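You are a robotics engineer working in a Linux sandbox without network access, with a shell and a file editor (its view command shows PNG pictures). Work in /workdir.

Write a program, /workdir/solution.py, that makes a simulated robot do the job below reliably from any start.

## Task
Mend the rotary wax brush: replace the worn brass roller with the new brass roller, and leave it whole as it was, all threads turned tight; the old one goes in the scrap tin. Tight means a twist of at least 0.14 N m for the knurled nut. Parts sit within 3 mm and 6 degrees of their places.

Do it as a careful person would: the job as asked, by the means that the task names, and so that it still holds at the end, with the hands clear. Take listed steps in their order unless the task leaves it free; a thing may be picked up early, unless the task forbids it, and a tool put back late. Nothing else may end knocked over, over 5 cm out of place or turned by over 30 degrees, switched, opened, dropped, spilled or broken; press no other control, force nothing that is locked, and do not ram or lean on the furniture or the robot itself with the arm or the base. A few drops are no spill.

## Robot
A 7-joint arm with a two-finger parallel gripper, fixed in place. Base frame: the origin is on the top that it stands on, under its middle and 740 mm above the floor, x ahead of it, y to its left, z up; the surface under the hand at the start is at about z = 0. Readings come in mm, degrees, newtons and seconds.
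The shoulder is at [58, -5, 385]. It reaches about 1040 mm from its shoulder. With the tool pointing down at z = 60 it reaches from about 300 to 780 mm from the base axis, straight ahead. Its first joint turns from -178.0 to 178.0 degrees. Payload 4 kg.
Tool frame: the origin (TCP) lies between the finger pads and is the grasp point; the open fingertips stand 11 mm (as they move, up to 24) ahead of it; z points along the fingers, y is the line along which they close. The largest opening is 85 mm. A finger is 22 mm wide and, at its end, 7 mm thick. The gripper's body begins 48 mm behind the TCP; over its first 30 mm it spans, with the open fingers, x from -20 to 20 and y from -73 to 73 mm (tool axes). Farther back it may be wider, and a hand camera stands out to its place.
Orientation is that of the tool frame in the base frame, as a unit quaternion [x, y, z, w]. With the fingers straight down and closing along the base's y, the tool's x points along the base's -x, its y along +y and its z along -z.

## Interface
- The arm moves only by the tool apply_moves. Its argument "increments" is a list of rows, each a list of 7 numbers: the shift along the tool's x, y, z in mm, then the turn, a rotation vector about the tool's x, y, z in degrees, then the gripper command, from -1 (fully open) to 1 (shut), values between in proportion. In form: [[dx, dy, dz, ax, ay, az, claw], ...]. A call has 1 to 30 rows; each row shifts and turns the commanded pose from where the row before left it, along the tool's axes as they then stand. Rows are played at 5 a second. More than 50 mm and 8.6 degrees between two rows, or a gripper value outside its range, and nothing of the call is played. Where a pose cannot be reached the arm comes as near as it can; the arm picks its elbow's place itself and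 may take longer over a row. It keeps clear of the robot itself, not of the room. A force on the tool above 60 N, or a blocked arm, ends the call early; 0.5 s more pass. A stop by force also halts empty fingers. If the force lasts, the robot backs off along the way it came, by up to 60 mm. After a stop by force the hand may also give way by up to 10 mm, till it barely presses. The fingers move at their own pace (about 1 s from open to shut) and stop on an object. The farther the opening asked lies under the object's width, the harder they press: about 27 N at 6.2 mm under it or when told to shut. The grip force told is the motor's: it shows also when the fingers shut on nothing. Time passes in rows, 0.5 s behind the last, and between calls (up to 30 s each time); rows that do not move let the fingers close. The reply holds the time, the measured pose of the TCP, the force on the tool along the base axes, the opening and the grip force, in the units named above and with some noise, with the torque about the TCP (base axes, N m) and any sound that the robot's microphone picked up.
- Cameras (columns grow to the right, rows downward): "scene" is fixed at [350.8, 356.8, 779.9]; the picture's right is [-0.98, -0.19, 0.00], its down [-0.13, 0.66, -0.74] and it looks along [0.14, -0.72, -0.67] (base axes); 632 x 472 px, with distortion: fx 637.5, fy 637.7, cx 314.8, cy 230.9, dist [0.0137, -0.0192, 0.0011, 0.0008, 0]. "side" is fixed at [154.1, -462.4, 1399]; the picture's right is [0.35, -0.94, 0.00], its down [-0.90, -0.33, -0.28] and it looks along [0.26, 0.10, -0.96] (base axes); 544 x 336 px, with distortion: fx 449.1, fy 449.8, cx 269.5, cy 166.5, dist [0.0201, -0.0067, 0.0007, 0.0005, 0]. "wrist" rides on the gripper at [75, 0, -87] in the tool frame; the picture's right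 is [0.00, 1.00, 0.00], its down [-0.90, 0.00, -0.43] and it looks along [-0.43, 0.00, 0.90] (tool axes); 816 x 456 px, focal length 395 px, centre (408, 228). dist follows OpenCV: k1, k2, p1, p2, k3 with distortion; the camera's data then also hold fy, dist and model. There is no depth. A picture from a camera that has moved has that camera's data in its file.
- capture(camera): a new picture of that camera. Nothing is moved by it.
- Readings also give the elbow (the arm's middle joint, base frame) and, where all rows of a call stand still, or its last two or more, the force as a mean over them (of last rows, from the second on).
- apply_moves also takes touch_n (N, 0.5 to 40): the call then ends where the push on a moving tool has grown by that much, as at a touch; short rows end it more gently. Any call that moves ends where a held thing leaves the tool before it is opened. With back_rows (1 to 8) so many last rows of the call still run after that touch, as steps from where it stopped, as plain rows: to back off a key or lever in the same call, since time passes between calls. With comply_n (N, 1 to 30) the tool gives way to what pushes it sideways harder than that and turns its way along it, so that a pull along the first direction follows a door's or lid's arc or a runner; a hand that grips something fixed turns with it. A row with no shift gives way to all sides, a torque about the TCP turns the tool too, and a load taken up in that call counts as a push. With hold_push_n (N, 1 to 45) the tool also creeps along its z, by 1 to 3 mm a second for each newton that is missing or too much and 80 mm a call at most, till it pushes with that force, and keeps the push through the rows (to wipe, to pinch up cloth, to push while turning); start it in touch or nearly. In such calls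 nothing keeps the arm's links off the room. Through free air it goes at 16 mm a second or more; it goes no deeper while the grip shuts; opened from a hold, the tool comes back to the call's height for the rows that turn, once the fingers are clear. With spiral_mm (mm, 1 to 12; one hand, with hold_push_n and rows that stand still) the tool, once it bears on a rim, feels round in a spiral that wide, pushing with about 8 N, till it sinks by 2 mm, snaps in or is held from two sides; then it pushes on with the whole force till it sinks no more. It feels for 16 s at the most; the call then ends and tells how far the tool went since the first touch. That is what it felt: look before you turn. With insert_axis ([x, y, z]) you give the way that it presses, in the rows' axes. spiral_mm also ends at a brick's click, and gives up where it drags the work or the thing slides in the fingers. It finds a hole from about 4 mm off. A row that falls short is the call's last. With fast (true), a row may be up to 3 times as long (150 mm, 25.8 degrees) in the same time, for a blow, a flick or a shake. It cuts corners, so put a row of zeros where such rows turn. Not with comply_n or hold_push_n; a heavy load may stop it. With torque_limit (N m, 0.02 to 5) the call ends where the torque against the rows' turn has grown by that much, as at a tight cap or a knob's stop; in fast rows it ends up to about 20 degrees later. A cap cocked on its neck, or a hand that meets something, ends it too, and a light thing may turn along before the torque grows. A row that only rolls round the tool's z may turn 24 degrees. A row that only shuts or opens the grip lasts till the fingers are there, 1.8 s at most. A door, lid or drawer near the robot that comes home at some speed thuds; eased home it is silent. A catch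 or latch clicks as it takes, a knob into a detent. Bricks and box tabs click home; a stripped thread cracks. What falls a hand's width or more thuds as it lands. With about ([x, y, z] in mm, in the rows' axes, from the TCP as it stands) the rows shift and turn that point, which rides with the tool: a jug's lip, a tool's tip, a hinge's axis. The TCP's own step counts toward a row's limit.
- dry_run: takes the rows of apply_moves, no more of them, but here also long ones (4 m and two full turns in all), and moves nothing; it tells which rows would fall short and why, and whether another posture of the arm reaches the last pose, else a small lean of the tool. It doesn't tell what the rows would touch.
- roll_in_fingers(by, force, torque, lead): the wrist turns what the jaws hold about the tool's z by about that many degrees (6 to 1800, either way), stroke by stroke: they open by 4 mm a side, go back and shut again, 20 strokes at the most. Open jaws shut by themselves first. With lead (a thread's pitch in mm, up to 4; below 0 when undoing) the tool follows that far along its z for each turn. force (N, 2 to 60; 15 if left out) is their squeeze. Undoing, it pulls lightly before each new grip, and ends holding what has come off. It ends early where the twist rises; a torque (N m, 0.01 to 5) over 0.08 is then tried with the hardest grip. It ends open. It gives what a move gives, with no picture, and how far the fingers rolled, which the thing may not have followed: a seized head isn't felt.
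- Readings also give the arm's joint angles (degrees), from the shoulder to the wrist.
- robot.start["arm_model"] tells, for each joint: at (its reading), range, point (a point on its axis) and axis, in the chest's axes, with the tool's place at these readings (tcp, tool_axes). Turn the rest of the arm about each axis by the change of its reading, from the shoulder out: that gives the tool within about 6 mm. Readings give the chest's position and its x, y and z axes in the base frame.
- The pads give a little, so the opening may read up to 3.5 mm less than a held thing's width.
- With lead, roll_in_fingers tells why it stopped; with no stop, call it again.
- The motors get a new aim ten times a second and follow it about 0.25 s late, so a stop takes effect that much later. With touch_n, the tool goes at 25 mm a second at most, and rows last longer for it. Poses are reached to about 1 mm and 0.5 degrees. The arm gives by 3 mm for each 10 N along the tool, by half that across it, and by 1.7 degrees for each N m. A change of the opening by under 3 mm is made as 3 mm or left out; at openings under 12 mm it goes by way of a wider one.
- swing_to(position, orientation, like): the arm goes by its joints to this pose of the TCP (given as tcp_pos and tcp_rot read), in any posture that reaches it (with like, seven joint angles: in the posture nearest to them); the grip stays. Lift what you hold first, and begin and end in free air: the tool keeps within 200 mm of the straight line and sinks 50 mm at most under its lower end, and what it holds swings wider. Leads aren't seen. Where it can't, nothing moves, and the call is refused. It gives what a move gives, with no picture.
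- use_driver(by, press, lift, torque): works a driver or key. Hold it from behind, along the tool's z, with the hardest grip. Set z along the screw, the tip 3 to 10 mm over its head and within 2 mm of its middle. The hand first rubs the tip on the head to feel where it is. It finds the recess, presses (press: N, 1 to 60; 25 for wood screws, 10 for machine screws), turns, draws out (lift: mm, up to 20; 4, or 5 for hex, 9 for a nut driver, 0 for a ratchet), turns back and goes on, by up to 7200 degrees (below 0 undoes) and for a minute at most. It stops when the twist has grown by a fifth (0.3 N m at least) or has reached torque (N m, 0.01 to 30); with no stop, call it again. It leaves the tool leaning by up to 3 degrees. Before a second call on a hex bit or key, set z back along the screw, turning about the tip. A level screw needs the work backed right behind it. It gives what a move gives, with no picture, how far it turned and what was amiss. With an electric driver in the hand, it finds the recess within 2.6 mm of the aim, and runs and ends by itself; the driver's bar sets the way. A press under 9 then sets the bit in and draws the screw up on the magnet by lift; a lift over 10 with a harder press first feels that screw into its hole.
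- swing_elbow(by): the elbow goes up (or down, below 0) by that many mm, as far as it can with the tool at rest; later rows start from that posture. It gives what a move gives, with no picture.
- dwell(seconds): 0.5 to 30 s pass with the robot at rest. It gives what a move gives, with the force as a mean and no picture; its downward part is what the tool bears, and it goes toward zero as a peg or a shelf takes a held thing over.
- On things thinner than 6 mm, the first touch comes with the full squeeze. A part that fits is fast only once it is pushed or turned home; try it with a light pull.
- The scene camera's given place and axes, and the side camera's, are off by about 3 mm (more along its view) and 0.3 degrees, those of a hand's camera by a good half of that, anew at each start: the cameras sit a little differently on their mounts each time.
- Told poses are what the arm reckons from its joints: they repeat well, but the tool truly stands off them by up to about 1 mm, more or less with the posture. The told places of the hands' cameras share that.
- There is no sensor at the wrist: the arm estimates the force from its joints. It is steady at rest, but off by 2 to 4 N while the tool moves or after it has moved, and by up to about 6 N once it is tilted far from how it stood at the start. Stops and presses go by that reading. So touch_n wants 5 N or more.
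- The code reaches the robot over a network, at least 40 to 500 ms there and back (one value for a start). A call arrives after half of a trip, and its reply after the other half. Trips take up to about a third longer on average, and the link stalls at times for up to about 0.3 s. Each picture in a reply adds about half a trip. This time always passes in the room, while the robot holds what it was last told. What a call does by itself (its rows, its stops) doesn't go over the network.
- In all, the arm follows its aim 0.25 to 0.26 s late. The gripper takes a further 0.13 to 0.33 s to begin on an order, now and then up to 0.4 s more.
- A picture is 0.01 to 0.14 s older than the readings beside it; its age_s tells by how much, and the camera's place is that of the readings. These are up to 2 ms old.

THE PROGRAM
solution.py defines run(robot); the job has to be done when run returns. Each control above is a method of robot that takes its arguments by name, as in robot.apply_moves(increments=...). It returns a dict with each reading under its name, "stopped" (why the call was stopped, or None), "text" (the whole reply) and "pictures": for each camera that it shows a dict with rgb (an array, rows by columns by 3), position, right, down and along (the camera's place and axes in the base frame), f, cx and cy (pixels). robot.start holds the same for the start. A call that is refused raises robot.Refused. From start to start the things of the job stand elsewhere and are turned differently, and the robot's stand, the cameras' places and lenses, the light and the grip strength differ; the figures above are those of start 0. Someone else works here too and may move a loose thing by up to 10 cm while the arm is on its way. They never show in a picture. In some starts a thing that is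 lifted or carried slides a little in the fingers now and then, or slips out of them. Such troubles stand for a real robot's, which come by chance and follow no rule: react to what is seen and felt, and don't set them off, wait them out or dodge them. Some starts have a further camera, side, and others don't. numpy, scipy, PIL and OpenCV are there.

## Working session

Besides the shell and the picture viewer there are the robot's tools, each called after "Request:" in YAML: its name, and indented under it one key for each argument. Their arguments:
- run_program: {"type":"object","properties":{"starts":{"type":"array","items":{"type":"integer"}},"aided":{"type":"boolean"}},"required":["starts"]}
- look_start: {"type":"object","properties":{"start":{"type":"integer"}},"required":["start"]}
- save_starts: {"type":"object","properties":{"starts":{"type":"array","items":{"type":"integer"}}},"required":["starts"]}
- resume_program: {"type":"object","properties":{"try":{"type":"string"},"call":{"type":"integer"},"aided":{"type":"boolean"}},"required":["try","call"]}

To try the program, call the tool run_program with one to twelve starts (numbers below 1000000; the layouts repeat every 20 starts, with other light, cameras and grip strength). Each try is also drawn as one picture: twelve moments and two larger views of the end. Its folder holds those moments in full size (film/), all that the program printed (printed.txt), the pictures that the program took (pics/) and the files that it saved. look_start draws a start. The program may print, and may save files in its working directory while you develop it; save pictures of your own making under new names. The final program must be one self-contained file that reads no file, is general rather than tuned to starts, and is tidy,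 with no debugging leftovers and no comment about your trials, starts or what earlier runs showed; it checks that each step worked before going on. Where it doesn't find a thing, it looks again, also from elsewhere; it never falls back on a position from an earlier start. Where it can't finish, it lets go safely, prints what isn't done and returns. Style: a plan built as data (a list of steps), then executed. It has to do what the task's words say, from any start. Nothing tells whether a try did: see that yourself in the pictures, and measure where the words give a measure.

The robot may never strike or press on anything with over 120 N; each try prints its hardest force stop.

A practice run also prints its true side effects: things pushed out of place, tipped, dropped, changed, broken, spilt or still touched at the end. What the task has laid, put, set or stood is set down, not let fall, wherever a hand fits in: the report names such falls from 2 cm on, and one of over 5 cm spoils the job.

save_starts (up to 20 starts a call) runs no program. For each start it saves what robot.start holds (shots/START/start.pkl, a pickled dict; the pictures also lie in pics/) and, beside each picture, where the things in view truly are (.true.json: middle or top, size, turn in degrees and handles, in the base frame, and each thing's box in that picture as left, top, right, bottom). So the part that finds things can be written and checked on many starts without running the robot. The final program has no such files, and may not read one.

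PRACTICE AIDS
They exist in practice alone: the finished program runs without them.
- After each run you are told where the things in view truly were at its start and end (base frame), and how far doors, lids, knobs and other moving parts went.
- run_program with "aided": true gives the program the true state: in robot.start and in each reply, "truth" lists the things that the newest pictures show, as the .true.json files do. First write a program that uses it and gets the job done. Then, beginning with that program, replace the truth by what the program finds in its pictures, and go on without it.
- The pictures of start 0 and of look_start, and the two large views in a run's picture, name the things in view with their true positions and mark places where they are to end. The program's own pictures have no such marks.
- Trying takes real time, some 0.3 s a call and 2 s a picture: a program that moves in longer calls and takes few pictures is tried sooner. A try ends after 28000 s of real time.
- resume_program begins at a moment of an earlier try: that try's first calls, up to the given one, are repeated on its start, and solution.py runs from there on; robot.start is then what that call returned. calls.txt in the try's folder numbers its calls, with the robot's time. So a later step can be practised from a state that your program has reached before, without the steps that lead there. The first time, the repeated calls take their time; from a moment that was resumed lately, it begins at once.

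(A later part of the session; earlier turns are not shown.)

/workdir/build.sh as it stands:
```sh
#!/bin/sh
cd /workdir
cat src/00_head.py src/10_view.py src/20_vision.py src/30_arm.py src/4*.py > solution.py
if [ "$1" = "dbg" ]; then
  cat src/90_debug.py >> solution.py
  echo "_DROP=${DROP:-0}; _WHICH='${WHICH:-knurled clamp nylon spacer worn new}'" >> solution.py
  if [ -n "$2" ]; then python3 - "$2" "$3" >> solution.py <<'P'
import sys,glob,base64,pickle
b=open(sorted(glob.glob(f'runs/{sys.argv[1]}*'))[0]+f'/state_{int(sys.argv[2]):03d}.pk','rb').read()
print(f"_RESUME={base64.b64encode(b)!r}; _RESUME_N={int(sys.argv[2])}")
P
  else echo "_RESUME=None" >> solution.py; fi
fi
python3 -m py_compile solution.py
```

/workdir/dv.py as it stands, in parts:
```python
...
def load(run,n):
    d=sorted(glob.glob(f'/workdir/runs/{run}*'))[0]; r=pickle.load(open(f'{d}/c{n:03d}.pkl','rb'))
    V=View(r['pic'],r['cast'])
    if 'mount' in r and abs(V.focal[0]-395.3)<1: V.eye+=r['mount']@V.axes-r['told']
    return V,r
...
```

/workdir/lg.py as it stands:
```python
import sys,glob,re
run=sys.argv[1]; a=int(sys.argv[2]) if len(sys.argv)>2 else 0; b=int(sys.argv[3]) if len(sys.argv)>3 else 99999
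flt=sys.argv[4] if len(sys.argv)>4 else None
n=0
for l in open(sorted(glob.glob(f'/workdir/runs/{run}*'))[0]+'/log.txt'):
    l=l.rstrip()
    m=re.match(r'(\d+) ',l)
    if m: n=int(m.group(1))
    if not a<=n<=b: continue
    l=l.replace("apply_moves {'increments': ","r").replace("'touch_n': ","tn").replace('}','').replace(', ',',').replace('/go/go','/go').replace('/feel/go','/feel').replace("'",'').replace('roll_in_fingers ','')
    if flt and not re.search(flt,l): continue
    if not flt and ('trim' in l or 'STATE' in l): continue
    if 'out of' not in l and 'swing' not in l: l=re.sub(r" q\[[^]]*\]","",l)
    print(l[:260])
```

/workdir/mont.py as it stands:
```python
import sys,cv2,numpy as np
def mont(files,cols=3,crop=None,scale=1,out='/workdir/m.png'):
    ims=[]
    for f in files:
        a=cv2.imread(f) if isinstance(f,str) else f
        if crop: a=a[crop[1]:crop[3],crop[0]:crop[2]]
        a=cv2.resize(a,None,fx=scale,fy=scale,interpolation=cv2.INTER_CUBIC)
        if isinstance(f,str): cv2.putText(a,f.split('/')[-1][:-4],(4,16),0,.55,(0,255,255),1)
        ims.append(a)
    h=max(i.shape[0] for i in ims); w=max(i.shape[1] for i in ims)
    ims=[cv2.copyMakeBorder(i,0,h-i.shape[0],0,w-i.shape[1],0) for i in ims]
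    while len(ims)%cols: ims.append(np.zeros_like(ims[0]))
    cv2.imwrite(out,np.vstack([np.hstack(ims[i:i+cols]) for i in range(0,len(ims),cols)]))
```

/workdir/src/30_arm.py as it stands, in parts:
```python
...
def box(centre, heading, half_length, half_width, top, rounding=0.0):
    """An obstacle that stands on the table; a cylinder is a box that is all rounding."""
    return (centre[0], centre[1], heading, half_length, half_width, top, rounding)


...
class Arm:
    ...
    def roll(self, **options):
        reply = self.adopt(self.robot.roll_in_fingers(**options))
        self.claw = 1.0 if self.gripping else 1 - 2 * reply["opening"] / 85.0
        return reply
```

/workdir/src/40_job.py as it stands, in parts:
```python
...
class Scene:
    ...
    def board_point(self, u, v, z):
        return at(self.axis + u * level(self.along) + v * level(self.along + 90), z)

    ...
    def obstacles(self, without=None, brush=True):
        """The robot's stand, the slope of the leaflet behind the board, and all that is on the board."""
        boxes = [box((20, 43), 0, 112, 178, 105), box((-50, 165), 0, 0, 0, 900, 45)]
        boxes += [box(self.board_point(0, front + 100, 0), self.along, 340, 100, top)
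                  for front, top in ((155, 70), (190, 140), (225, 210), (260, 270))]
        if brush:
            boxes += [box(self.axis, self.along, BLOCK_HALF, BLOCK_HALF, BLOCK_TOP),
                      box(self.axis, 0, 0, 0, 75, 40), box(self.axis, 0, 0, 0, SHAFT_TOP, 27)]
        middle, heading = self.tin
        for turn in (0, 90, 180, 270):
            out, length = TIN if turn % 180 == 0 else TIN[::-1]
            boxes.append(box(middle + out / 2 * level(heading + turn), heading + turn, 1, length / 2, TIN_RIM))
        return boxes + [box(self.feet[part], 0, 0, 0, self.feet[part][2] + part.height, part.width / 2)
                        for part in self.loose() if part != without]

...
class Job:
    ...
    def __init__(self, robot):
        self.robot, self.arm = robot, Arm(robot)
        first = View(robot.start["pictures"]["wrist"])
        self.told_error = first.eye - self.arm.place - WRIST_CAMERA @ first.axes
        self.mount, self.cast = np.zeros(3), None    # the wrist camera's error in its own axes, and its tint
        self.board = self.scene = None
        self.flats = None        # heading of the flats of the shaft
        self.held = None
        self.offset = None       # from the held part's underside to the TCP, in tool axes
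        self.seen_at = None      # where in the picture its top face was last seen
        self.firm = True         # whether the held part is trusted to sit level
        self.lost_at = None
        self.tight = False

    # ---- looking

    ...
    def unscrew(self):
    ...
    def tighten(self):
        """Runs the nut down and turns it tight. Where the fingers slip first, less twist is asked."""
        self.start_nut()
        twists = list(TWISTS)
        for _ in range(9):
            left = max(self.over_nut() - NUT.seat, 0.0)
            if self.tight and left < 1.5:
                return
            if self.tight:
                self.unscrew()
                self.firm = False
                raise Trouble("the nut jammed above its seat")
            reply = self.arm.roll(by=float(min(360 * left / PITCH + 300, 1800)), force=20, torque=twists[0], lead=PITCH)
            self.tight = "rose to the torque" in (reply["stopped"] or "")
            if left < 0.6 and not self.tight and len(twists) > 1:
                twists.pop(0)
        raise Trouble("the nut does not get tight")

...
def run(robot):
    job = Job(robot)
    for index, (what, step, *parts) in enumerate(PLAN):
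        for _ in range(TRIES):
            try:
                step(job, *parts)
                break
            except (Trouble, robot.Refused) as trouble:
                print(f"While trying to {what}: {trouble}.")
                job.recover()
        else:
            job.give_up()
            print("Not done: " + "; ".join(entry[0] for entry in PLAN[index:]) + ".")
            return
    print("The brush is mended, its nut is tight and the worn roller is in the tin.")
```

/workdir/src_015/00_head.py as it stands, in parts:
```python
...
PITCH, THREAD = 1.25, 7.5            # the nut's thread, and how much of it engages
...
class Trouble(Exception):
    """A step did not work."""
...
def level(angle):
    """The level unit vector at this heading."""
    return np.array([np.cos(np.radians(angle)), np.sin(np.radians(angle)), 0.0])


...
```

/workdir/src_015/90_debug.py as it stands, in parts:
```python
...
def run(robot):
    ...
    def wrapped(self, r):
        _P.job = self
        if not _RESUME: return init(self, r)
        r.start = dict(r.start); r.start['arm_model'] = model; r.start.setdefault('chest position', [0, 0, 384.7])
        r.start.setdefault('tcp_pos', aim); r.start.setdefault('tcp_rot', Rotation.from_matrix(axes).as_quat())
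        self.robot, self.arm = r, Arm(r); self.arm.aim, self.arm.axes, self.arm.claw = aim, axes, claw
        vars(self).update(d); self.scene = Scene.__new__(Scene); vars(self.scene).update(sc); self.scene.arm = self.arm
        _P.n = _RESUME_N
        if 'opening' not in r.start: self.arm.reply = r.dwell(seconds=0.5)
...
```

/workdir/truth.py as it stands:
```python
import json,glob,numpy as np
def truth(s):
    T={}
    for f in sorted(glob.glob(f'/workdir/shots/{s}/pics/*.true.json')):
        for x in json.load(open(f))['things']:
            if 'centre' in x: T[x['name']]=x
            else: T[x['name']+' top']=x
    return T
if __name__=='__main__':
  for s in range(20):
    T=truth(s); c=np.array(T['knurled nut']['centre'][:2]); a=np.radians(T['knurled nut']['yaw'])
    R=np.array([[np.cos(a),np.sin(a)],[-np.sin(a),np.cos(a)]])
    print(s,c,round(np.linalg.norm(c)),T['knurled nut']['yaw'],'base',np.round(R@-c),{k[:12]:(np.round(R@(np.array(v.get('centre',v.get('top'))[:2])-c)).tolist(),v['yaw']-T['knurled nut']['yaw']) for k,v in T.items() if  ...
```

```bash
cd /workdir && cp -r src src_018 && python3 - <<'E'
p='src/40_job.py'; s=open(p).read()
old=s[s.index('        """The robot\'s stand, the slope'):s.index('        if brush:')]
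new='''        """The robot's stand, the slope of the leaflet behind the board, and all that is on the board.
        The leaflet is taken to be as near as it can be, which is behind the part to be picked up."""
        front = 155.0
        if without in self.feet:
            front = max(front, (self.feet[without] - self.axis) @ level(self.along + 90) + without.width / 2 + 5)
        boxes = [box((20, 43), 0, 112, 178, 105), box((-50, 165), 0, 0, 0, 900, 45)]
        boxes += [box(self.board_point(0, front + back + 100, 0), self.along, 340, 100, top)
                  for back, top in ((0, 70), (35, 140), (70, 210), (105, 270))]
'''
s=s.replace(old,new)
s=s.replace('''        self.tight = False

    # ---- looking''','''        self.twist = 0.0         # N m that the nut has been felt to hold

    # ---- looking''')
s=s.replace('''        self.tight = False
        for _ in range(6):''','''        self.twist = 0.0
        for _ in range(6):''')
old=s[s.index('            if self.tight and left < 1.5:'):s.index('        raise Trouble("the nut does not get tight")')]
new='''            if self.twist and left < 1.5:
                return
            if self.twist:
                self.unscrew()
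                self.firm = False
                raise Trouble("the nut jammed above its seat")
            reply = self.arm.roll(by=float(min(360 * left / PITCH + 300, 1800)), force=20, torque=twists[0], lead=PITCH)
            if "rose to the torque" in (reply["stopped"] or ""):
                self.twist = twists[0]
            elif left < 0.6 and len(twists) > 1:
                twists.pop(0)
'''
s=s.replace(old,new)
s=s.replace('''print("The brush is mended, its nut is tight and the worn roller is in the tin.")''','''print(f"The brush is mended, its nut holds a twist of {job.twist} N m and the worn roller is in the tin.")''')
open(p,'w').write(s)
E
grep -n "tight\b" src/40_job.py; ls runs/018_start71/state_*; sed -i 's/vars(self).update(d); self.scene/vars(self).update(d, twist=0.0); self.scene/' src/90_debug.py; ./build.sh dbg 018_start71 250
```

```text
610:        """Runs the nut down and turns it tight. Where the fingers slip first, less twist is asked."""
626:        raise Trouble("the nut does not get tight")
645:    ("screw the nut on tight", Job.tighten),
runs/018_start71/state_000.pk
runs/018_start71/state_001.pk
runs/018_start71/state_004.pk
runs/018_start71/state_017.pk
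runs/018_start71/state_036.pk
runs/018_start71/state_051.pk
runs/018_start71/state_072.pk
runs/018_start71/state_091.pk
runs/018_start71/state_112.pk
runs/018_start71/state_139.pk
runs/018_start71/state_173.pk
runs/018_start71/state_202.pk
runs/018_start71/state_227.pk
runs/018_start71/state_250.pk
runs/018_start71/state_252.pk
runs/018_start71/state_253.pk
runs/018_start71/state_254.pk
runs/018_start71/state_255.pk
runs/018_start71/state_256.pk
```

Request:
resume_program:
  try: "018_start71"
  call: 250
  aided: true

```text
start 71: the program ran to its end; ended at 1040 s after 301 calls; force stops 0; side effects: none; picture: runs/019_start71/film.png
truly, at the start (base frame, mm): new brass roller middle [320.0, -112.0, 27.0], turned -53.0 degrees; brush spacer middle [481.0, -184.0, 123.0], turned 135.0 degrees; nylon roller middle [481.0, -184.0, 151.0], turned 135.0 degrees; clamp collar middle [481.0, -184.0, 178.0], turned 135.0 degrees; knurled nut middle [481.0, -184.0, 191.0], turned 135.0 degrees; worn brass roller middle [481.0, -184.0, 95.0], turned 135.0 degrees; scrap tin top [622.0, -311.0, 9.0], turned 135.0 degrees; wax brush leaflet middle [276.0, -413.0, 133.0], turned 136.0 degrees; brush handle middle [481.0, -184.0, 102.0], turned 135.0 degrees; brush work board middle [481.0, -184.0, 27.0], turned 135.0 degrees
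truly, at the end (base frame, mm): new brass roller middle [480.0, -184.0, 95.0], turned 137.0 degrees; brush spacer middle [481.0, -184.0, 123.0], turned 136.0 degrees; nylon roller middle [481.0, -184.0, 151.0], turned 135.0 degrees; clamp collar middle [481.0, -184.0, 178.0], turned 86.0 degrees; knurled nut middle [486.0, -313.0, 13.0], turned -123.0 degrees; worn brass roller middle [621.0, -311.0, 31.0], turned 96.0 degrees; scrap tin top [622.0, -311.0, 9.0], turned 135.0 degrees; brush handle middle [481.0, -184.0, 102.0], turned 136.0 degrees; wax brush leaflet middle [276.0, -413.0, 133.0], turned 136.0 degrees; brush work board middle [481.0, -184.0, 27.0], turned 135.0 degrees; scrap tin middle [622.0, -311.0, 23.0], turned 135.0 degrees
   call 266 While trying to screw the nut on tight: the knurled nut is not where it was.
   call 348 While trying to screw the nut on tight: the knurled nut does not sit level in the fingers.
   call 427 While trying to screw the nut on tight: the knurled nut does not sit level in the fingers.
   call 494 While trying to screw the nut on tight: the knurled nut is not seen where it was set down.
   call 530 While trying to screw the nut on tight: the knurled nut is not in the fingers.
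   call 548 While trying to screw the nut on tight: the knurled nut is not where it was.
Not done: screw the nut on tight; take the hand away.
real 485
```

```bash
cd /workdir && python3 lg.py 019_start71 250 350 | cut -c1-190
```

```text
251 t598.8 tighten/start_nut/pick_up/fingers r1 p[485.6,-177.8,224.7] F[2.1,-2.5,-0.2] o45.4/0.0 e659 a0.1
   # best_heading 40.0 -54.59
   # best_heading 40.0 -85.97
   # best_heading -150.0 -128.2
   # best_heading -160.0 -116.44
252 t599.7 tighten/start_nut/pick_up/travel/go r1 p[485.3,-178.1,262.7] F[2.8,-3.0,1.7] o45.4/0.1 e677 a0.2
253 t602.0 tighten/start_nut/pick_up/travel/go r8 p[452.4,-210.3,261.7] F[2.1,-2.9,-0.3] o45.4/0.1 e768 a0.4
254 t604.1 tighten/start_nut/pick_up/travel/go r7 p[422.8,-240.1,262.1] F[2.2,-0.7,-0.3] o45.4/0.0 e783 a0.3
255 t606.2 tighten/start_nut/pick_up/travel/go r7 p[393.5,-268.9,262.0] F[0.6,0.2,0.8] o45.4/0.1 e753 a0.5
256 t607.9 tighten/start_nut/pick_up/travel/go/raise_elbow swing_elbow {by: 43.16 p[393.8,-268.9,262.2] F[-0.2,-1.0,0.8] o45.4/0.1 q[-65,24,-28,110,8,41,33] e770 a0.5 [out of reach,approache
257 t610.3 tighten/start_nut/pick_up/travel/go r7 p[364.5,-297.2,261.7] F[-0.5,-2.3,1.4] o45.4/0.2 e753 a0.2
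258 tighten/start_nut/pick_up CAP new(480,-184,95,137,0) spacer(481,-184,123,136,0) nylon(481,-184,151,135,0) collar(481,-184,178,86,0) nut(364,-297,8,-116,180) worn(621,-311,31,96,0) handle
259 t611.7 tighten/start_nut/pick_up/reach_round/go r1 p[363.5,-297.4,262.0] F[-0.2,-2.1,1.8] o45.4/0.0 e753 a0.3
260 t617.2 tighten/start_nut/pick_up/reach_round/feel r24,tn7.0 p[363.6,-297.3,144.0] F[-1.4,-2.4,1.8] o45.4/0.0 e705 a0.3
261 t622.8 tighten/start_nut/pick_up/reach_round/feel r24,tn7.0 p[365.0,-297.1,26.7] F[-1.0,-2.5,1.8] o45.4/0.1 e631 a0.3
262 tighten/start_nut/pick_up CAP
263 t625.0 tighten/start_nut/pick_up/go r5 p[363.5,-297.6,100.8] F[-0.3,-2.4,0.6] o45.4/0.1 e682 a0.2
   # best_heading 40.0 -50.14
   # best_heading 40.0 -82.17
   # best_heading -130.0 -132.12
   # best_heading -160.0 -141.87
264 t626.9 tighten/start_nut/pick_up/travel/go r5 p[363.1,-297.3,263.2] F[0.5,-1.3,0.0] o45.4/0.1 e755 a0.3
265 t627.8 tighten/start_nut/pick_up/travel/go r1 p[365.8,-295.3,262.6] F[-0.4,-2.2,0.0] o45.4/0.0 e754 a0.2
266 tighten/start_nut/pick_up CAP
   # RAISED Trouble the knurled nut is not where it was
== screw the nut on tight (call 266)
267 t630.0 tighten/start_nut/locate/fingers r1 p[365.8,-295.4,262.5] F[-0.4,-2.2,0.0] o85.1/0.1 e754 a0.3
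268 t631.1 tighten/start_nut/locate/overviews/go r2 p[365.1,-294.9,322.9] F[-0.3,-1.6,0.2] o85.1/0.1 e769 a0.3
269 t640.7 tighten/start_nut/locate/overviews/swing swing_to {position: [366.64,-295.07,400.0] p[366.7,-294.8,399.8] F[2.1,0.3,-1.4] o85.1/0.0 q[-32,18,2,87,14,78,-104] e784 a175.1
270 t641.7 tighten/start_nut/locate/overviews/swing/go r1 p[366.8,-294.7,399.5] F[1.9,0.1,-0.6] o85.1/0.1 q[-32,18,2,88,15,77,-105] e785 a0.4
271 tighten/start_nut/locate/overviews CAP
272 t644.0 tighten/start_nut/pick_up/fingers r1 p[365.8,-295.0,399.7] F[2.4,0.6,-0.9] o46.4/0.0 e785 a0.4
   # best_heading 40.0 -54.18
   # best_heading 40.0 -85.51
   # best_heading -150.0 -128.41
   # best_heading -160.0 -128.75
273 t646.5 tighten/start_nut/pick_up/travel/go r9 p[365.7,-295.2,400.8] F[-0.7,-1.7,-0.1] o46.4/0.1 e798 a0.3
274 t649.0 tighten/start_nut/pick_up/travel/go r9 p[363.3,-296.4,399.9] F[0.7,-0.7,2.1] o46.4/0.1 e793 a0.4
275 t651.4 tighten/start_nut/pick_up/travel/go r8 p[362.9,-296.8,400.4] F[-1.0,-0.2,0.4] o46.4/0.2 e785 a0.4
276 t652.9 tighten/start_nut/pick_up/travel/go r4 p[362.8,-297.0,261.9] F[-0.1,-1.5,2.4] o46.4/0.2 e761 a0.4
277 tighten/start_nut/pick_up CAP
278 t654.2 tighten/start_nut/pick_up/reach_round/go r1 p[362.9,-298.1,262.6] F[-0.6,-1.5,1.8] o46.4/0.1 e761 a0.4
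279 t659.7 tighten/start_nut/pick_up/reach_round/feel r24,tn7.0 p[363.5,-298.7,144.0] F[-0.3,-1.0,3.4] o46.4/0.1 e713 a0.4
280 t665.2 tighten/start_nut/pick_up/reach_round/feel r24,tn7.0 p[363.4,-298.5,26.8] F[0.2,-1.5,1.6] o46.4/0.0 e635 a0.4
281 tighten/start_nut/pick_up CAP
282 t667.4 tighten/start_nut/pick_up/go r5 p[363.6,-299.0,100.7] F[2.1,-2.6,2.5] o46.4/0.1 e687 a0.2
   # best_heading 40.0 -50.14
   # best_heading 40.0 -82.16
   # best_heading -130.0 -132.12
   # best_heading -160.0 -142.74
283 t669.2 tighten/start_nut/pick_up/travel/go r5 p[363.8,-298.2,263.4] F[-0.3,-0.7,-0.9] o46.4/0.0 e760 a0.1
284 t670.1 tighten/start_nut/pick_up/travel/go r1 p[366.3,-295.4,262.7] F[-1.3,-2.0,-1.0] o46.4/0.0 e760 a0.2
285 tighten/start_nut/pick_up CAP
286 t671.5 tighten/start_nut/pick_up/reach_round/go r1 p[364.3,-297.6,262.8] F[-0.5,-0.8,-0.9] o46.4/0.1 e760 a0.1
287 t677.0 tighten/start_nut/pick_up/reach_round/feel r24,tn7.0 p[363.3,-298.1,144.6] F[0.9,-1.4,2.6] o46.4/0.1 e713 a0.1
288 t682.5 tighten/start_nut/pick_up/reach_round/feel r24,tn7.0 p[363.7,-298.6,27.5] F[-1.0,-1.2,1.3] o46.4/0.1 e635 a0.1
289 tighten/start_nut/pick_up CAP
290 t685.0 tighten/start_nut/pick_up/shut_on/fingers r1 p[363.5,-298.8,28.0] F[-1.0,-1.2,1.0] o30.1/41.3 e636 a0.1
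291 tighten/start_nut/pick_up/see_held CAP nut(364,-298,8,-116,180)
   # find_face knurled near [366.0,-295.8,15.0] -> [-2.44,-3.48,-5.8]
   # see_held False [408.32,297.86] [-0.03,0.45,33.8]
292 t686.5 tighten/start_nut/pick_up/go r2 p[363.7,-298.8,42.8] F[0.0,-2.3,-0.1] o30.1/40.6 e647 a0.1
294 tighten/start_nut/see_held CAP nut(365,-296,21,-116,180)
   # find_face knurled near [364.2,-298.0,22.8] -> [-0.43,0.46,-0.06]
   # see_held False [408.4,297.87] [0.37,-0.04,33.8]
295 t688.9 tighten/start_nut/park/go r2 p[364.1,-296.8,115.4] F[-1.1,0.1,-0.4] o30.1/41.1 e696 a0.1
296 tighten/start_nut/park/see_held CAP nut(365,-296,95,-116,180)
   # find_face knurled near [363.7,-296.8,96.6] -> [0.16,-0.09,-0.36]
   # see_held False [408.31,297.83] [0.01,-0.11,33.8]
   # free_spot [485.32,-315.26,5.0] 30.0
297 t691.5 tighten/start_nut/park/travel/go r4 p[363.5,-296.1,250.3] F[0.5,-1.0,-0.3] o30.1/41.1 e757 a0.2
298 t693.2 tighten/start_nut/park/travel/go r4 p[485.9,-314.7,249.8] F[0.3,-2.2,2.4] o30.1/40.7 e711 a0.3
299 t695.0 tighten/start_nut/park/travel/go r5 p[485.5,-314.8,88.1] F[0.5,-1.0,2.2] o30.1/40.7 e636 a0.3
300 t697.6 tighten/start_nut/park/set_down/feel r9,tn7.0 p[485.1,-315.3,45.3] F[-1.7,-0.9,3.4] o30.1/40.7 e609 a0.3
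301 t700.1 tighten/start_nut/park/set_down/feel r9,tn6.0 p[485.0,-315.6,33.1] F[-1.6,-1.6,2.5] o30.1/40.7 e601 a0.3
302 t701.4 tighten/start_nut/park/set_down/let_go/fingers r1 p[485.0,-315.6,33.2] F[-1.6,-1.5,2.6] o46.7/0.1 e601 a0.3
303 t702.9 tighten/start_nut/park/set_down/go r4 p[485.6,-315.3,100.1] F[-0.9,-0.6,1.4] o46.7/0.1 e644 a0.3
304 tighten/start_nut/park/set_down CAP nut(486,-315,13,-125,180)
305 t704.2 tighten/start_nut/pick_up/fingers r1 p[485.8,-314.9,99.6] F[-0.9,-0.7,0.9] o46.7/0.1 e643 a0.3
   # best_heading 30.0 44.0
   # best_heading 30.0 42.37
   # best_heading -130.0 40.35
   # best_heading -170.0 22.53
306 t705.1 tighten/start_nut/pick_up/travel/go r1 p[485.8,-315.0,99.7] F[-0.9,-0.6,0.9] o46.7/0.1 e643 a0.3
307 tighten/start_nut/pick_up CAP
308 t706.5 tighten/start_nut/pick_up/reach_round/go r1 p[485.8,-315.0,99.7] F[-0.9,-0.6,0.9] o46.7/0.0 e643 a0.3
309 t710.0 tighten/start_nut/pick_up/reach_round/feel r14,tn7.0 p[486.0,-315.2,31.6] F[0.3,-0.5,2.6] o46.7/0.0 e599 a0.3
310 tighten/start_nut/pick_up CAP
311 t712.2 tighten/start_nut/pick_up/go r5 p[485.8,-315.2,100.9] F[0.6,-0.3,-0.7] o46.7/0.0 e644 a0.3
   # best_heading 30.0 43.99
   # best_heading 30.0 40.94
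   # best_heading 30.0 40.56
   # best_heading -170.0 22.13
312 t713.2 tighten/start_nut/pick_up/travel/go r1 p[488.9,-313.2,100.9] F[-0.9,-0.9,0.8] o46.7/0.1 e643 a0.3
313 tighten/start_nut/pick_up CAP
314 t714.5 tighten/start_nut/pick_up/reach_round/go r1 p[486.7,-314.8,100.7] F[-0.1,0.6,1.7] o46.7/0.0 e644 a0.3
315 t718.0 tighten/start_nut/pick_up/reach_round/feel r14,tn7.0 p[486.8,-314.6,32.1] F[1.5,-1.8,2.2] o46.7/0.2 e599 a0.3
316 tighten/start_nut/pick_up CAP
317 t720.3 tighten/start_nut/pick_up/shut_on/fingers r1 p[486.8,-314.8,32.6] F[1.6,-2.0,2.5] o30.1/34.3 e600 a0.3
318 tighten/start_nut/pick_up/see_held CAP
   # find_face knurled near [488.6,-313.7,20.0] -> None
   # see_held False None [-1.76,-1.13,27.6]
319 t721.8 tighten/start_nut/pick_up/go r2 p[486.3,-315.0,47.1] F[0.8,-3.2,0.3] o30.1/33.9 e610 a0.3
320 tighten/start_nut/see_held CAP nut(486,-315,27,-125,180)
   # find_face knurled near [488.1,-313.9,34.5] -> None
   # see_held False None [-1.76,-1.13,27.6]
321 t723.3 tighten/start_nut/park/go r2 p[486.4,-313.8,116.8] F[-1.2,-1.8,-0.8] o30.1/34.0 e653 a0.3
322 tighten/start_nut/park/see_held CAP nut(486,-314,97,-125,180)
   # find_face knurled near [488.2,-312.7,104.2] -> [-3.19,-2.55,-5.84]
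   # see_held False [408.48,302.69] [1.43,1.43,33.44]
   # free_spot [485.32,-315.26,5.0] 30.0
323 t724.9 tighten/start_nut/park/travel/go r1 p[486.5,-313.1,115.8] F[-1.3,-1.2,-0.6] o30.1/34.4 e653 a0.3
324 t725.8 tighten/start_nut/park/travel/go r1 p[486.8,-313.3,89.6] F[-1.8,-1.4,1.6] o30.1/34.0 e638 a0.3
325 t728.3 tighten/start_nut/park/set_down/feel r9,tn7.0 p[486.8,-313.2,46.2] F[-2.7,-0.9,2.2] o30.1/34.5 e610 a0.3
326 t730.8 tighten/start_nut/park/set_down/feel r9,tn6.0 p[487.1,-313.5,33.6] F[-2.2,-1.8,1.2] o30.1/33.9 e601 a0.3
327 t732.2 tighten/start_nut/park/set_down/let_go/fingers r1 p[486.9,-313.6,33.4] F[-2.2,-1.9,1.3] o45.4/0.0 e601 a0.3
328 t733.6 tighten/start_nut/park/set_down/go r4 p[486.3,-314.0,101.2] F[0.2,-1.1,-0.1] o45.4/0.0 e643 a0.3
329 tighten/start_nut/park/set_down CAP nut(486,-314,13,-125,180)
330 t734.9 tighten/start_nut/pick_up/fingers r1 p[486.6,-313.9,100.9] F[0.2,-1.2,0.1] o45.4/0.1 e643 a0.3
   # best_heading 30.0 44.0
   # best_heading 30.0 41.58
   # best_heading -130.0 39.63
   # best_heading -170.0 22.14
331 t735.9 tighten/start_nut/pick_up/travel/go r1 p[486.6,-313.9,101.0] F[0.2,-1.3,0.1] o45.4/0.0 e643 a0.3
332 tighten/start_nut/pick_up CAP
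333 t737.3 tighten/start_nut/pick_up/reach_round/go r1 p[486.6,-313.9,101.0] F[0.2,-1.2,0.1] o45.4/0.0 e643 a0.3
334 t740.8 tighten/start_nut/pick_up/reach_round/feel r14,tn7.0 p[486.6,-313.9,32.6] F[1.3,-0.4,0.9] o45.4/0.1 e599 a0.4
335 tighten/start_nut/pick_up CAP
336 t742.8 tighten/start_nut/pick_up/shut_on/fingers r1 p[486.6,-313.9,32.8] F[1.3,-0.5,1.1] o30.1/33.3 e600 a0.3
337 tighten/start_nut/pick_up/see_held CAP
   # find_face knurled near [486.7,-314.0,20.0] -> None
   # see_held False None [-0.12,0.11,27.8]
338 t744.3 tighten/start_nut/pick_up/go r2 p[486.8,-314.5,47.9] F[1.3,-0.9,-0.5] o30.1/33.7 e610 a0.3
339 tighten/start_nut/see_held CAP nut(487,-314,28,-125,180)
   # find_face knurled near [486.9,-314.6,35.1] -> None
   # see_held False None [-0.12,0.11,27.8]
340 t745.8 tighten/start_nut/park/go r2 p[485.7,-313.4,116.7] F[1.7,-1.9,-0.3] o30.1/32.8 e652 a0.3
341 tighten/start_nut/park/see_held CAP nut(486,-314,97,-125,180)
   # find_face knurled near [485.8,-313.5,103.9] -> [-0.5,-0.85,-5.52]
   # see_held False [408.52,301.45] [0.38,0.96,33.32]
   # free_spot [485.32,-315.26,5.0] 30.0
342 t747.6 tighten/start_nut/park/travel/go r1 p[485.7,-313.6,116.5] F[1.6,-1.7,0.8] o30.1/33.4 e652 a0.3
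343 t748.5 tighten/start_nut/park/travel/go r1 p[485.2,-313.7,89.8] F[-0.6,-1.8,0.6] o30.1/33.1 e637 a0.3
344 t751.1 tighten/start_nut/park/set_down/feel r9,tn7.0 p[486.0,-313.9,46.5] F[0.4,-2.6,1.2] o30.1/33.4 e609 a0.3
345 t753.6 tighten/start_nut/park/set_down/feel r9,tn6.0 p[485.5,-314.3,33.8] F[0.7,-2.8,2.5] o30.1/33.1 e601 a0.3
346 t754.9 tighten/start_nut/park/set_down/let_go/fingers r1 p[485.5,-314.3,33.8] F[0.6,-2.8,2.7] o45.4/0.0 e601 a0.3
347 t756.4 tighten/start_nut/park/set_down/go r4 p[485.1,-313.8,101.9] F[0.7,-1.4,-0.5] o45.4/0.1 e645 a0.3
348 tighten/start_nut/park/set_down CAP nut(486,-315,13,-125,180)
   # RAISED Trouble the knurled nut does not sit level in the fingers
349 t760.9 recover/go r17,tn25.0 p[485.5,-313.5,185.4] F[0.8,-1.5,-0.8] o45.4/0.2 e687 a0.3
350 t764.9 recover/go r16,tn25.0 p[485.9,-313.6,263.6] F[-1.2,-2.0,-0.7] o45.4/0.2 e715 a0.3
== screw the nut on tight (call 350)
```

View /workdir/runs/019_start71/film.png

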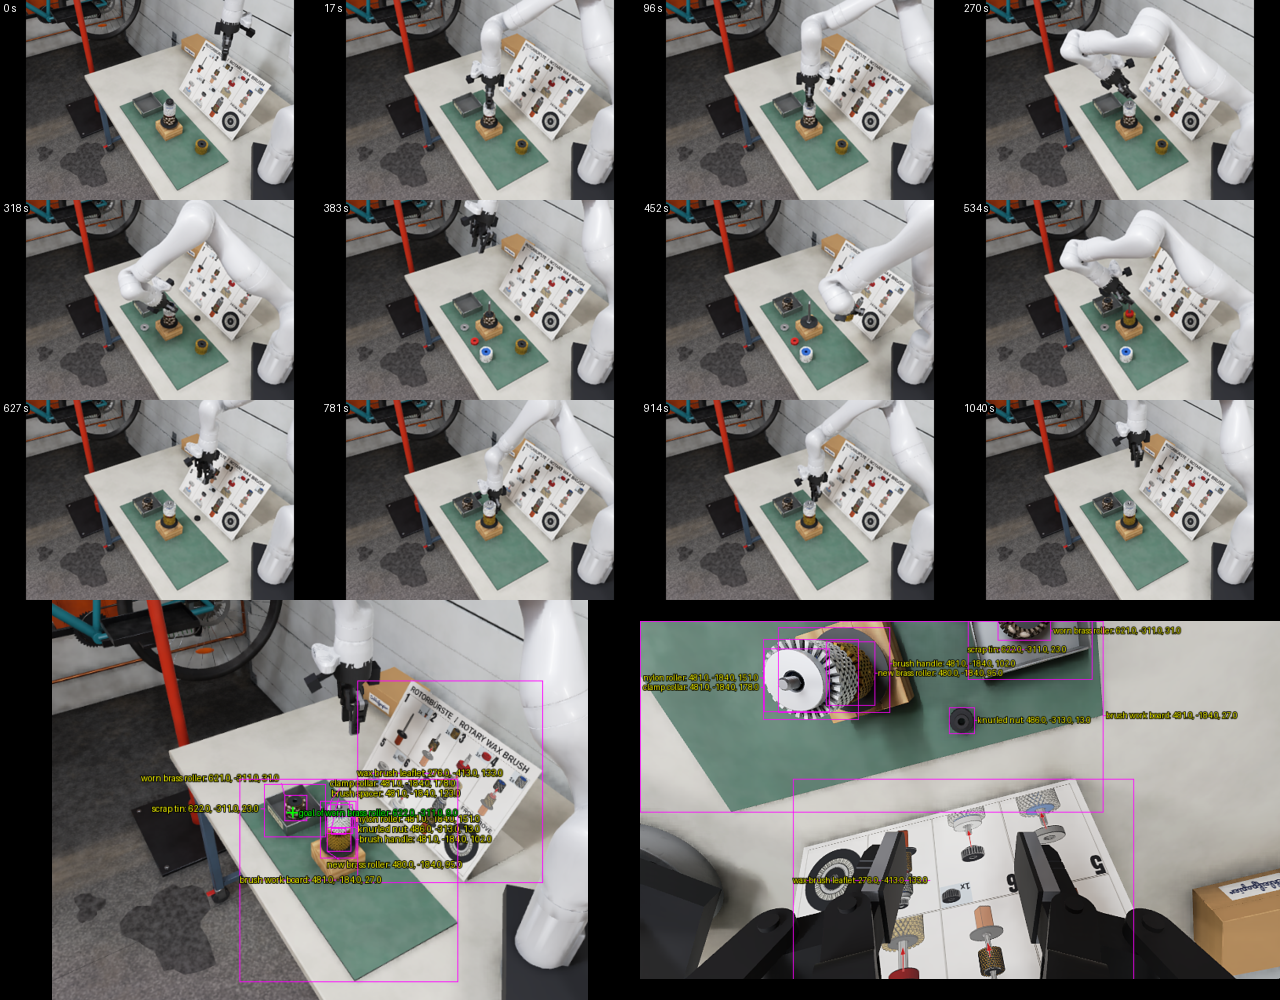

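```bash
cd /workdir && python3 - <<'E'
import pickle,numpy as np,cv2,glob
ims=[]
for f in ['runs/019_start71/c310.pkl','runs/019_start71/c320.pkl','runs/019_start71/c341.pkl']+[x for x in sorted(glob.glob('runs/018_start70/c*.pkl')) if 'start_nut' in pickle.load(open(x,'rb'))['who']][1:4]:
    d=pickle.load(open(f,'rb')); im=np.asarray(d['pic']['rgb'])[200:400,308:508].astype(np.float32)
    im=(255*(im/255)**0.6).astype(np.uint8)
    ims.append(cv2.resize(im,None,fx=2,fy=2,interpolation=cv2.INTER_CUBIC)); print(f,d['who'])
cv2.imwrite('/tmp/n.png',np.vstack([np.hstack(ims[:3]),np.hstack(ims[3:6])])[...,::-1])
E
```

```text
runs/019_start71/c310.pkl tighten/start_nut/pick_up
runs/019_start71/c320.pkl tighten/start_nut/see_held
runs/019_start71/c341.pkl tighten/start_nut/park/see_held
runs/018_start70/c251.pkl tighten/start_nut/pick_up
runs/018_start70/c253.pkl tighten/start_nut/pick_up/see_held
runs/018_start70/c255.pkl tighten/start_nut/see_held
```

View /tmp/n.png

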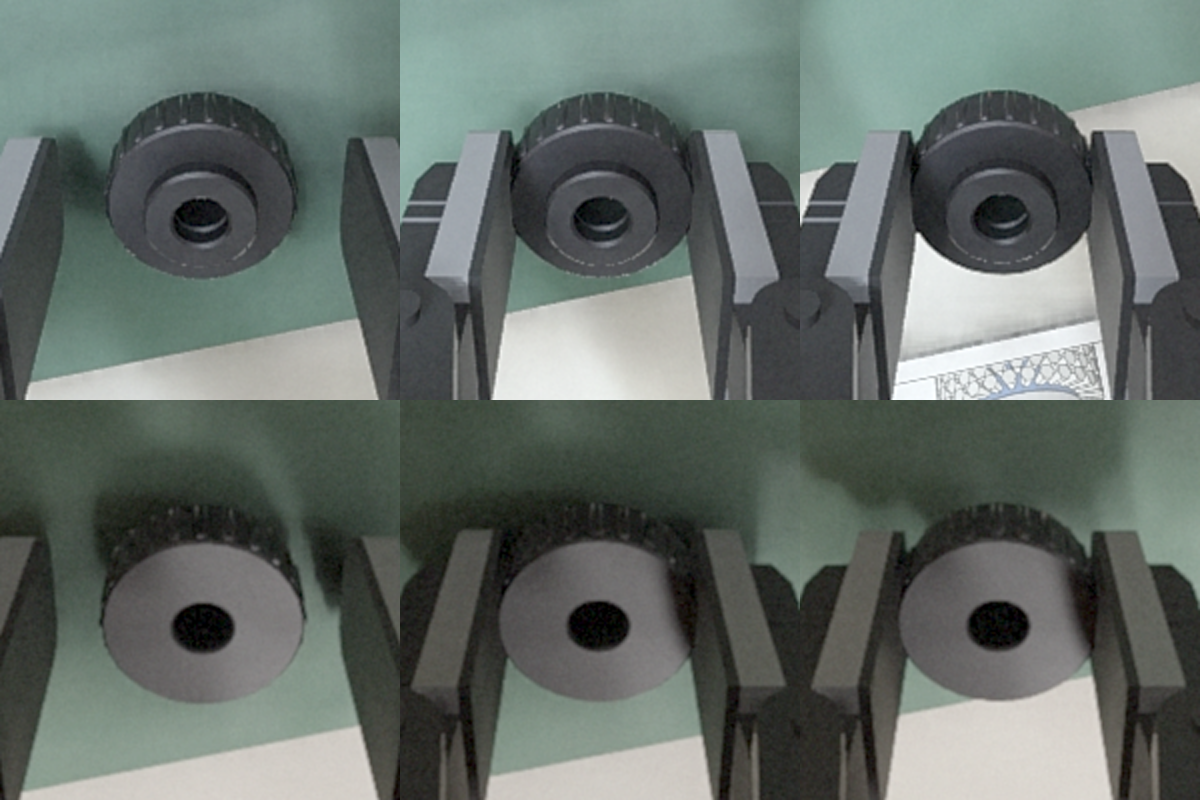

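```bash
cd /workdir && cat > dr.py <<'E'
import glob,re,sys
S={'knurled':'nut','clamp':'collar','nylon':'nylon','spacer':'spacer','worn':'worn','new':'new'}
for d in sorted(glob.glob('runs/01[3-8]*')):
    try: L=open(d+'/log.txt').read().split('\n')
    except: continue
    for i,l in enumerate(L):
        m=re.search(r'RAISED Trouble the (\w+).* is not in the fingers',l)
        if not m: continue
        p=S[m.group(1)]
        prev=next(x for x in reversed(L[:i]) if re.match(r'\d+ t',x))
        forced=any('FORCED' in x for x in L[max(0,i-3):i])
        nxt=None
        for x in L[i:i+60]:
            k=re.search(p+r'\(([^)]*)\)',x) if ' CAP' in x else None
            if k: nxt=k.group(1); break
        print(d[5:],'F' if forced else 'real',p,prev.split()[2][-28:],re.search(r'p(\[[^]]*\])',prev).group(1),'->',nxt)
E
python3 dr.py
```

```text
013_start12 real nut park/set_down/feel/go [-77.5, -516.4, 60.7] -> -76,-517,13,-20,0
013_start13 real spacer fit/pick_up/shut_on/fingers [302.3, -159.4, 32.6] -> 355,-244,26,153,0
014_start24 real spacer park/travel/go/go [282.1, -142.5, 292.7] -> 262,-144,11,159,0
015_start1 F nut unscrew/pull_off/feel/go [159.2, -469.7, 232.0] -> 160,-470,199,111,0
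015_start10 F nylon park/travel/go/go [495.6, -284.5, 291.6] -> 1678,-760,-713,129,90
015_start12 F spacer fit/travel/go/go [108.3, -396.1, 262.0] -> 109,-378,11,-128,180
015_start12 F collar fit/travel/go/go [16.7, -420.2, 263.2] -> 29,16,-720,50,90
015_start14 F collar park/travel/go/go [380.9, 280.9, 291.9] -> 390,277,10,37,0
015_start14 F spacer fit/travel/go/go [465.0, 405.6, 262.4] -> 477,405,11,-171,0
015_start15 F nut ghten/start_nut/travel/go/go [376.1, -355.9, 261.3] -> 380,-370,20,-4,90
015_start17 F spacer fit/park/set_down/feel/go [157.4, -491.9, 47.2] -> 150,-501,11,101,0
015_start17 F collar fit/travel/go/go [125.0, -348.4, 262.3] -> 127,-345,10,-42,180
015_start19 F worn ap/lift_off/pull_off/feel/go [374.4, -219.2, 162.3] -> 374,-218,229,136,0
015_start22 F collar park/go/go [369.5, -292.2, 291.4] -> 375,-290,178,138,0
015_start22 F new fit/travel/go/go [376.0, -287.1, 262.1] -> 139,-17,27,-97,90
015_start3 F nut park/travel/go/go [414.2, -457.2, 151.8] -> 361,-374,13,111,0
015_start3 F spacer fit/travel/go/go [416.0, -320.5, 262.7] -> 472,-173,6,97,0
015_start5 F collar park/go/go [474.8, -257.7, 291.8] -> 481,-254,178,134,0
015_start5 F collar lift_off/pull_off/feel/go [475.0, -256.7, 218.2] -> 482,-255,270,134,0
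015_start5 F spacer park/travel/go/go [547.7, -184.8, 292.0] -> 721,17,-734,138,0
015_start7 F nut park/travel/go/go [323.6, 445.2, 292.2] -> 366,345,13,160,180
015_start7 F collar park/travel/go/go [270.2, 573.4, 151.9] -> 261,584,25,141,90
015_start8 F spacer park/set_down/feel/go [611.1, 356.6, 63.2] -> 626,358,11,166,0
016_start41 real nylon fit/travel/go/go [250.1, -540.8, 257.7] -> 248,-544,27,-56,0
016_start50 real nylon fit/travel/go/go [293.0, -103.7, 256.9] -> 405,-125,34,-5,162
016_start50 real nylon fit/park/travel/go/go [561.1, -278.0, 89.7] -> 878,-170,-713,-105,90
018_start69 real worn ap/lift_off/pull_off/feel/go [516.0, -219.1, 162.9] -> 516,-219,95,135,0
018_start69 real new fit/travel/go/go [434.5, -110.3, 257.9] -> -739,235,-713,-43,90
018_start71 real nut unscrew/pull_off/feel/go [480.3, -184.2, 242.7] -> 364,-297,8,-116,180
018_start73 real spacer park/travel/go/go [372.8, -14.1, 245.5] -> 378,-18,11,-129,0
```

```bash
cd /workdir && cat dv.py; cat plan.py; python3 - <<'E'
import pickle,glob,collections
c=collections.Counter()
for f in glob.glob('/workdir/runs/01[3-9]*/c*.pkl'):
    d=pickle.load(open(f,'rb'))
    for x in d['truth'] or []:
        if x['name']=='knurled nut' and 'centre' in x and x['centre'][2]<170: c[(f.split('/')[3] if x['tilt']>150 else 'upright' if x['tilt']<10 else 'other')]+=1
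print(c)
E
```

```text
import pickle,glob,sys
exec(''.join(open(f'/workdir/src/{f}.py').read() for f in ['00_head','10_view','20_vision','30_arm','40_job']))
from mont import mont
def load(run,n):
    d=sorted(glob.glob(f'/workdir/runs/{run}*'))[0]; r=pickle.load(open(f'{d}/c{n:03d}.pkl','rb'))
    V=View(r['pic'],r['cast'])
    if 'mount' in r and abs(V.focal[0]-395.3)<1: V.eye+=r['mount']@V.axes-r['told']
    return V,r
def overlay(V,part,c,half=24,step=.125):
    P,im,ok=V.from_above(c,half,c[2],step); im=(255*np.clip(im/255,0,1)**.6).astype(np.uint8)[::-1,:,::-1].copy(); m=im.shape[0]//2
    for r in (part.rim,part.bore):
        for a in np.arange(0,6.28,.2): cv2.circle(im,(int(round(m+r/step*np.cos(a))),int(round(m+r/step*np.sin(a)))),1,(0,0,255),-1)
    return im
"""offline: ratings of the plan on all layouts, with wrist turns while holding"""
from dv import *
from truth import truth
class V0:
    def around(s,c,r,a): return np.full((len(a),len(r),3),[60.,110,80]),np.ones((len(a),len(r)),bool)
tot=0
for s in range(20):
    T=truth(s); st=pickle.load(open(f'shots/{s}/start.pkl','rb'))
    class R: start=st
    A=Arm(R); ax=at(T['knurled nut']['centre'],0); t=T['scrap tin top']
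    S=Scene(A,ax,t['yaw'] if (ax-t['top'])[:2]@level(t['yaw'])[:2]>0 else t['yaw']+180,(np.array(t['top'],float),t['yaw']))
    S.feet[NEW]=at(T['new brass roller']['centre'],5); out=[]
    def put(place,h,l,grip):
        global tot
        q0=A.joints(A.aim,A.axes)[6]; A.aim=at(place,250); A.axes=tool_axes(h,l); A.reply=dict(A.reply,grasp_force=grip)
        d=abs(A.joints(A.aim,A.axes)[6]-q0); tot+=d*(grip==0); return d
    for p in (NUT,COLLAR,NYLON,SPACER):
        h,r=S.best_heading(p,at(ax,p.seat),p.lean) if p!=NUT else (bearing(ax)+150,44); put(ax,h,p.lean,30)
        S.feet[p],h2=S.free_spot(p,p.lean,V0()); d=put(S.feet[p],h2,p.lean,0); out.append(f'{r:.0f}/{S.best_heading(p,S.feet[p],p.lean)[1]:.0f}({d:.0f})')
    h,r=S.best_heading(WORN,at(ax,73),40.); put(ax,h,40.,30); h,r2=S.best_heading(WORN,at(t['top'],9),40.); d=put(t['top'],h,40.,0)
    out.append(f'worn {r:.0f} tin {r2:.0f}({d:.0f}) picks')
    for p in (NEW,SPACER,NYLON,COLLAR,NUT):
        h,r,l=S.best_grip(p); put(S.feet.pop(p),h,l,30); h,r2=S.best_heading(p,at(ax,p.seat),p.lean,HEADINGS if p.bore else h+25+np.arange(0,360,60.)) if p!=NUT else (bearing(ax),44); d=put(ax,h,p.lean,0)
        out.append(f'{r:.0f}{"" if l==p.lean else "!"}/{r2:.0f}({d:.0f})')
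    print(s,*out)
print(tot/20)
Counter({'upright': 3248, '019_start71': 84, '018_start71': 40, '015_start7': 39, 'other': 35})
```

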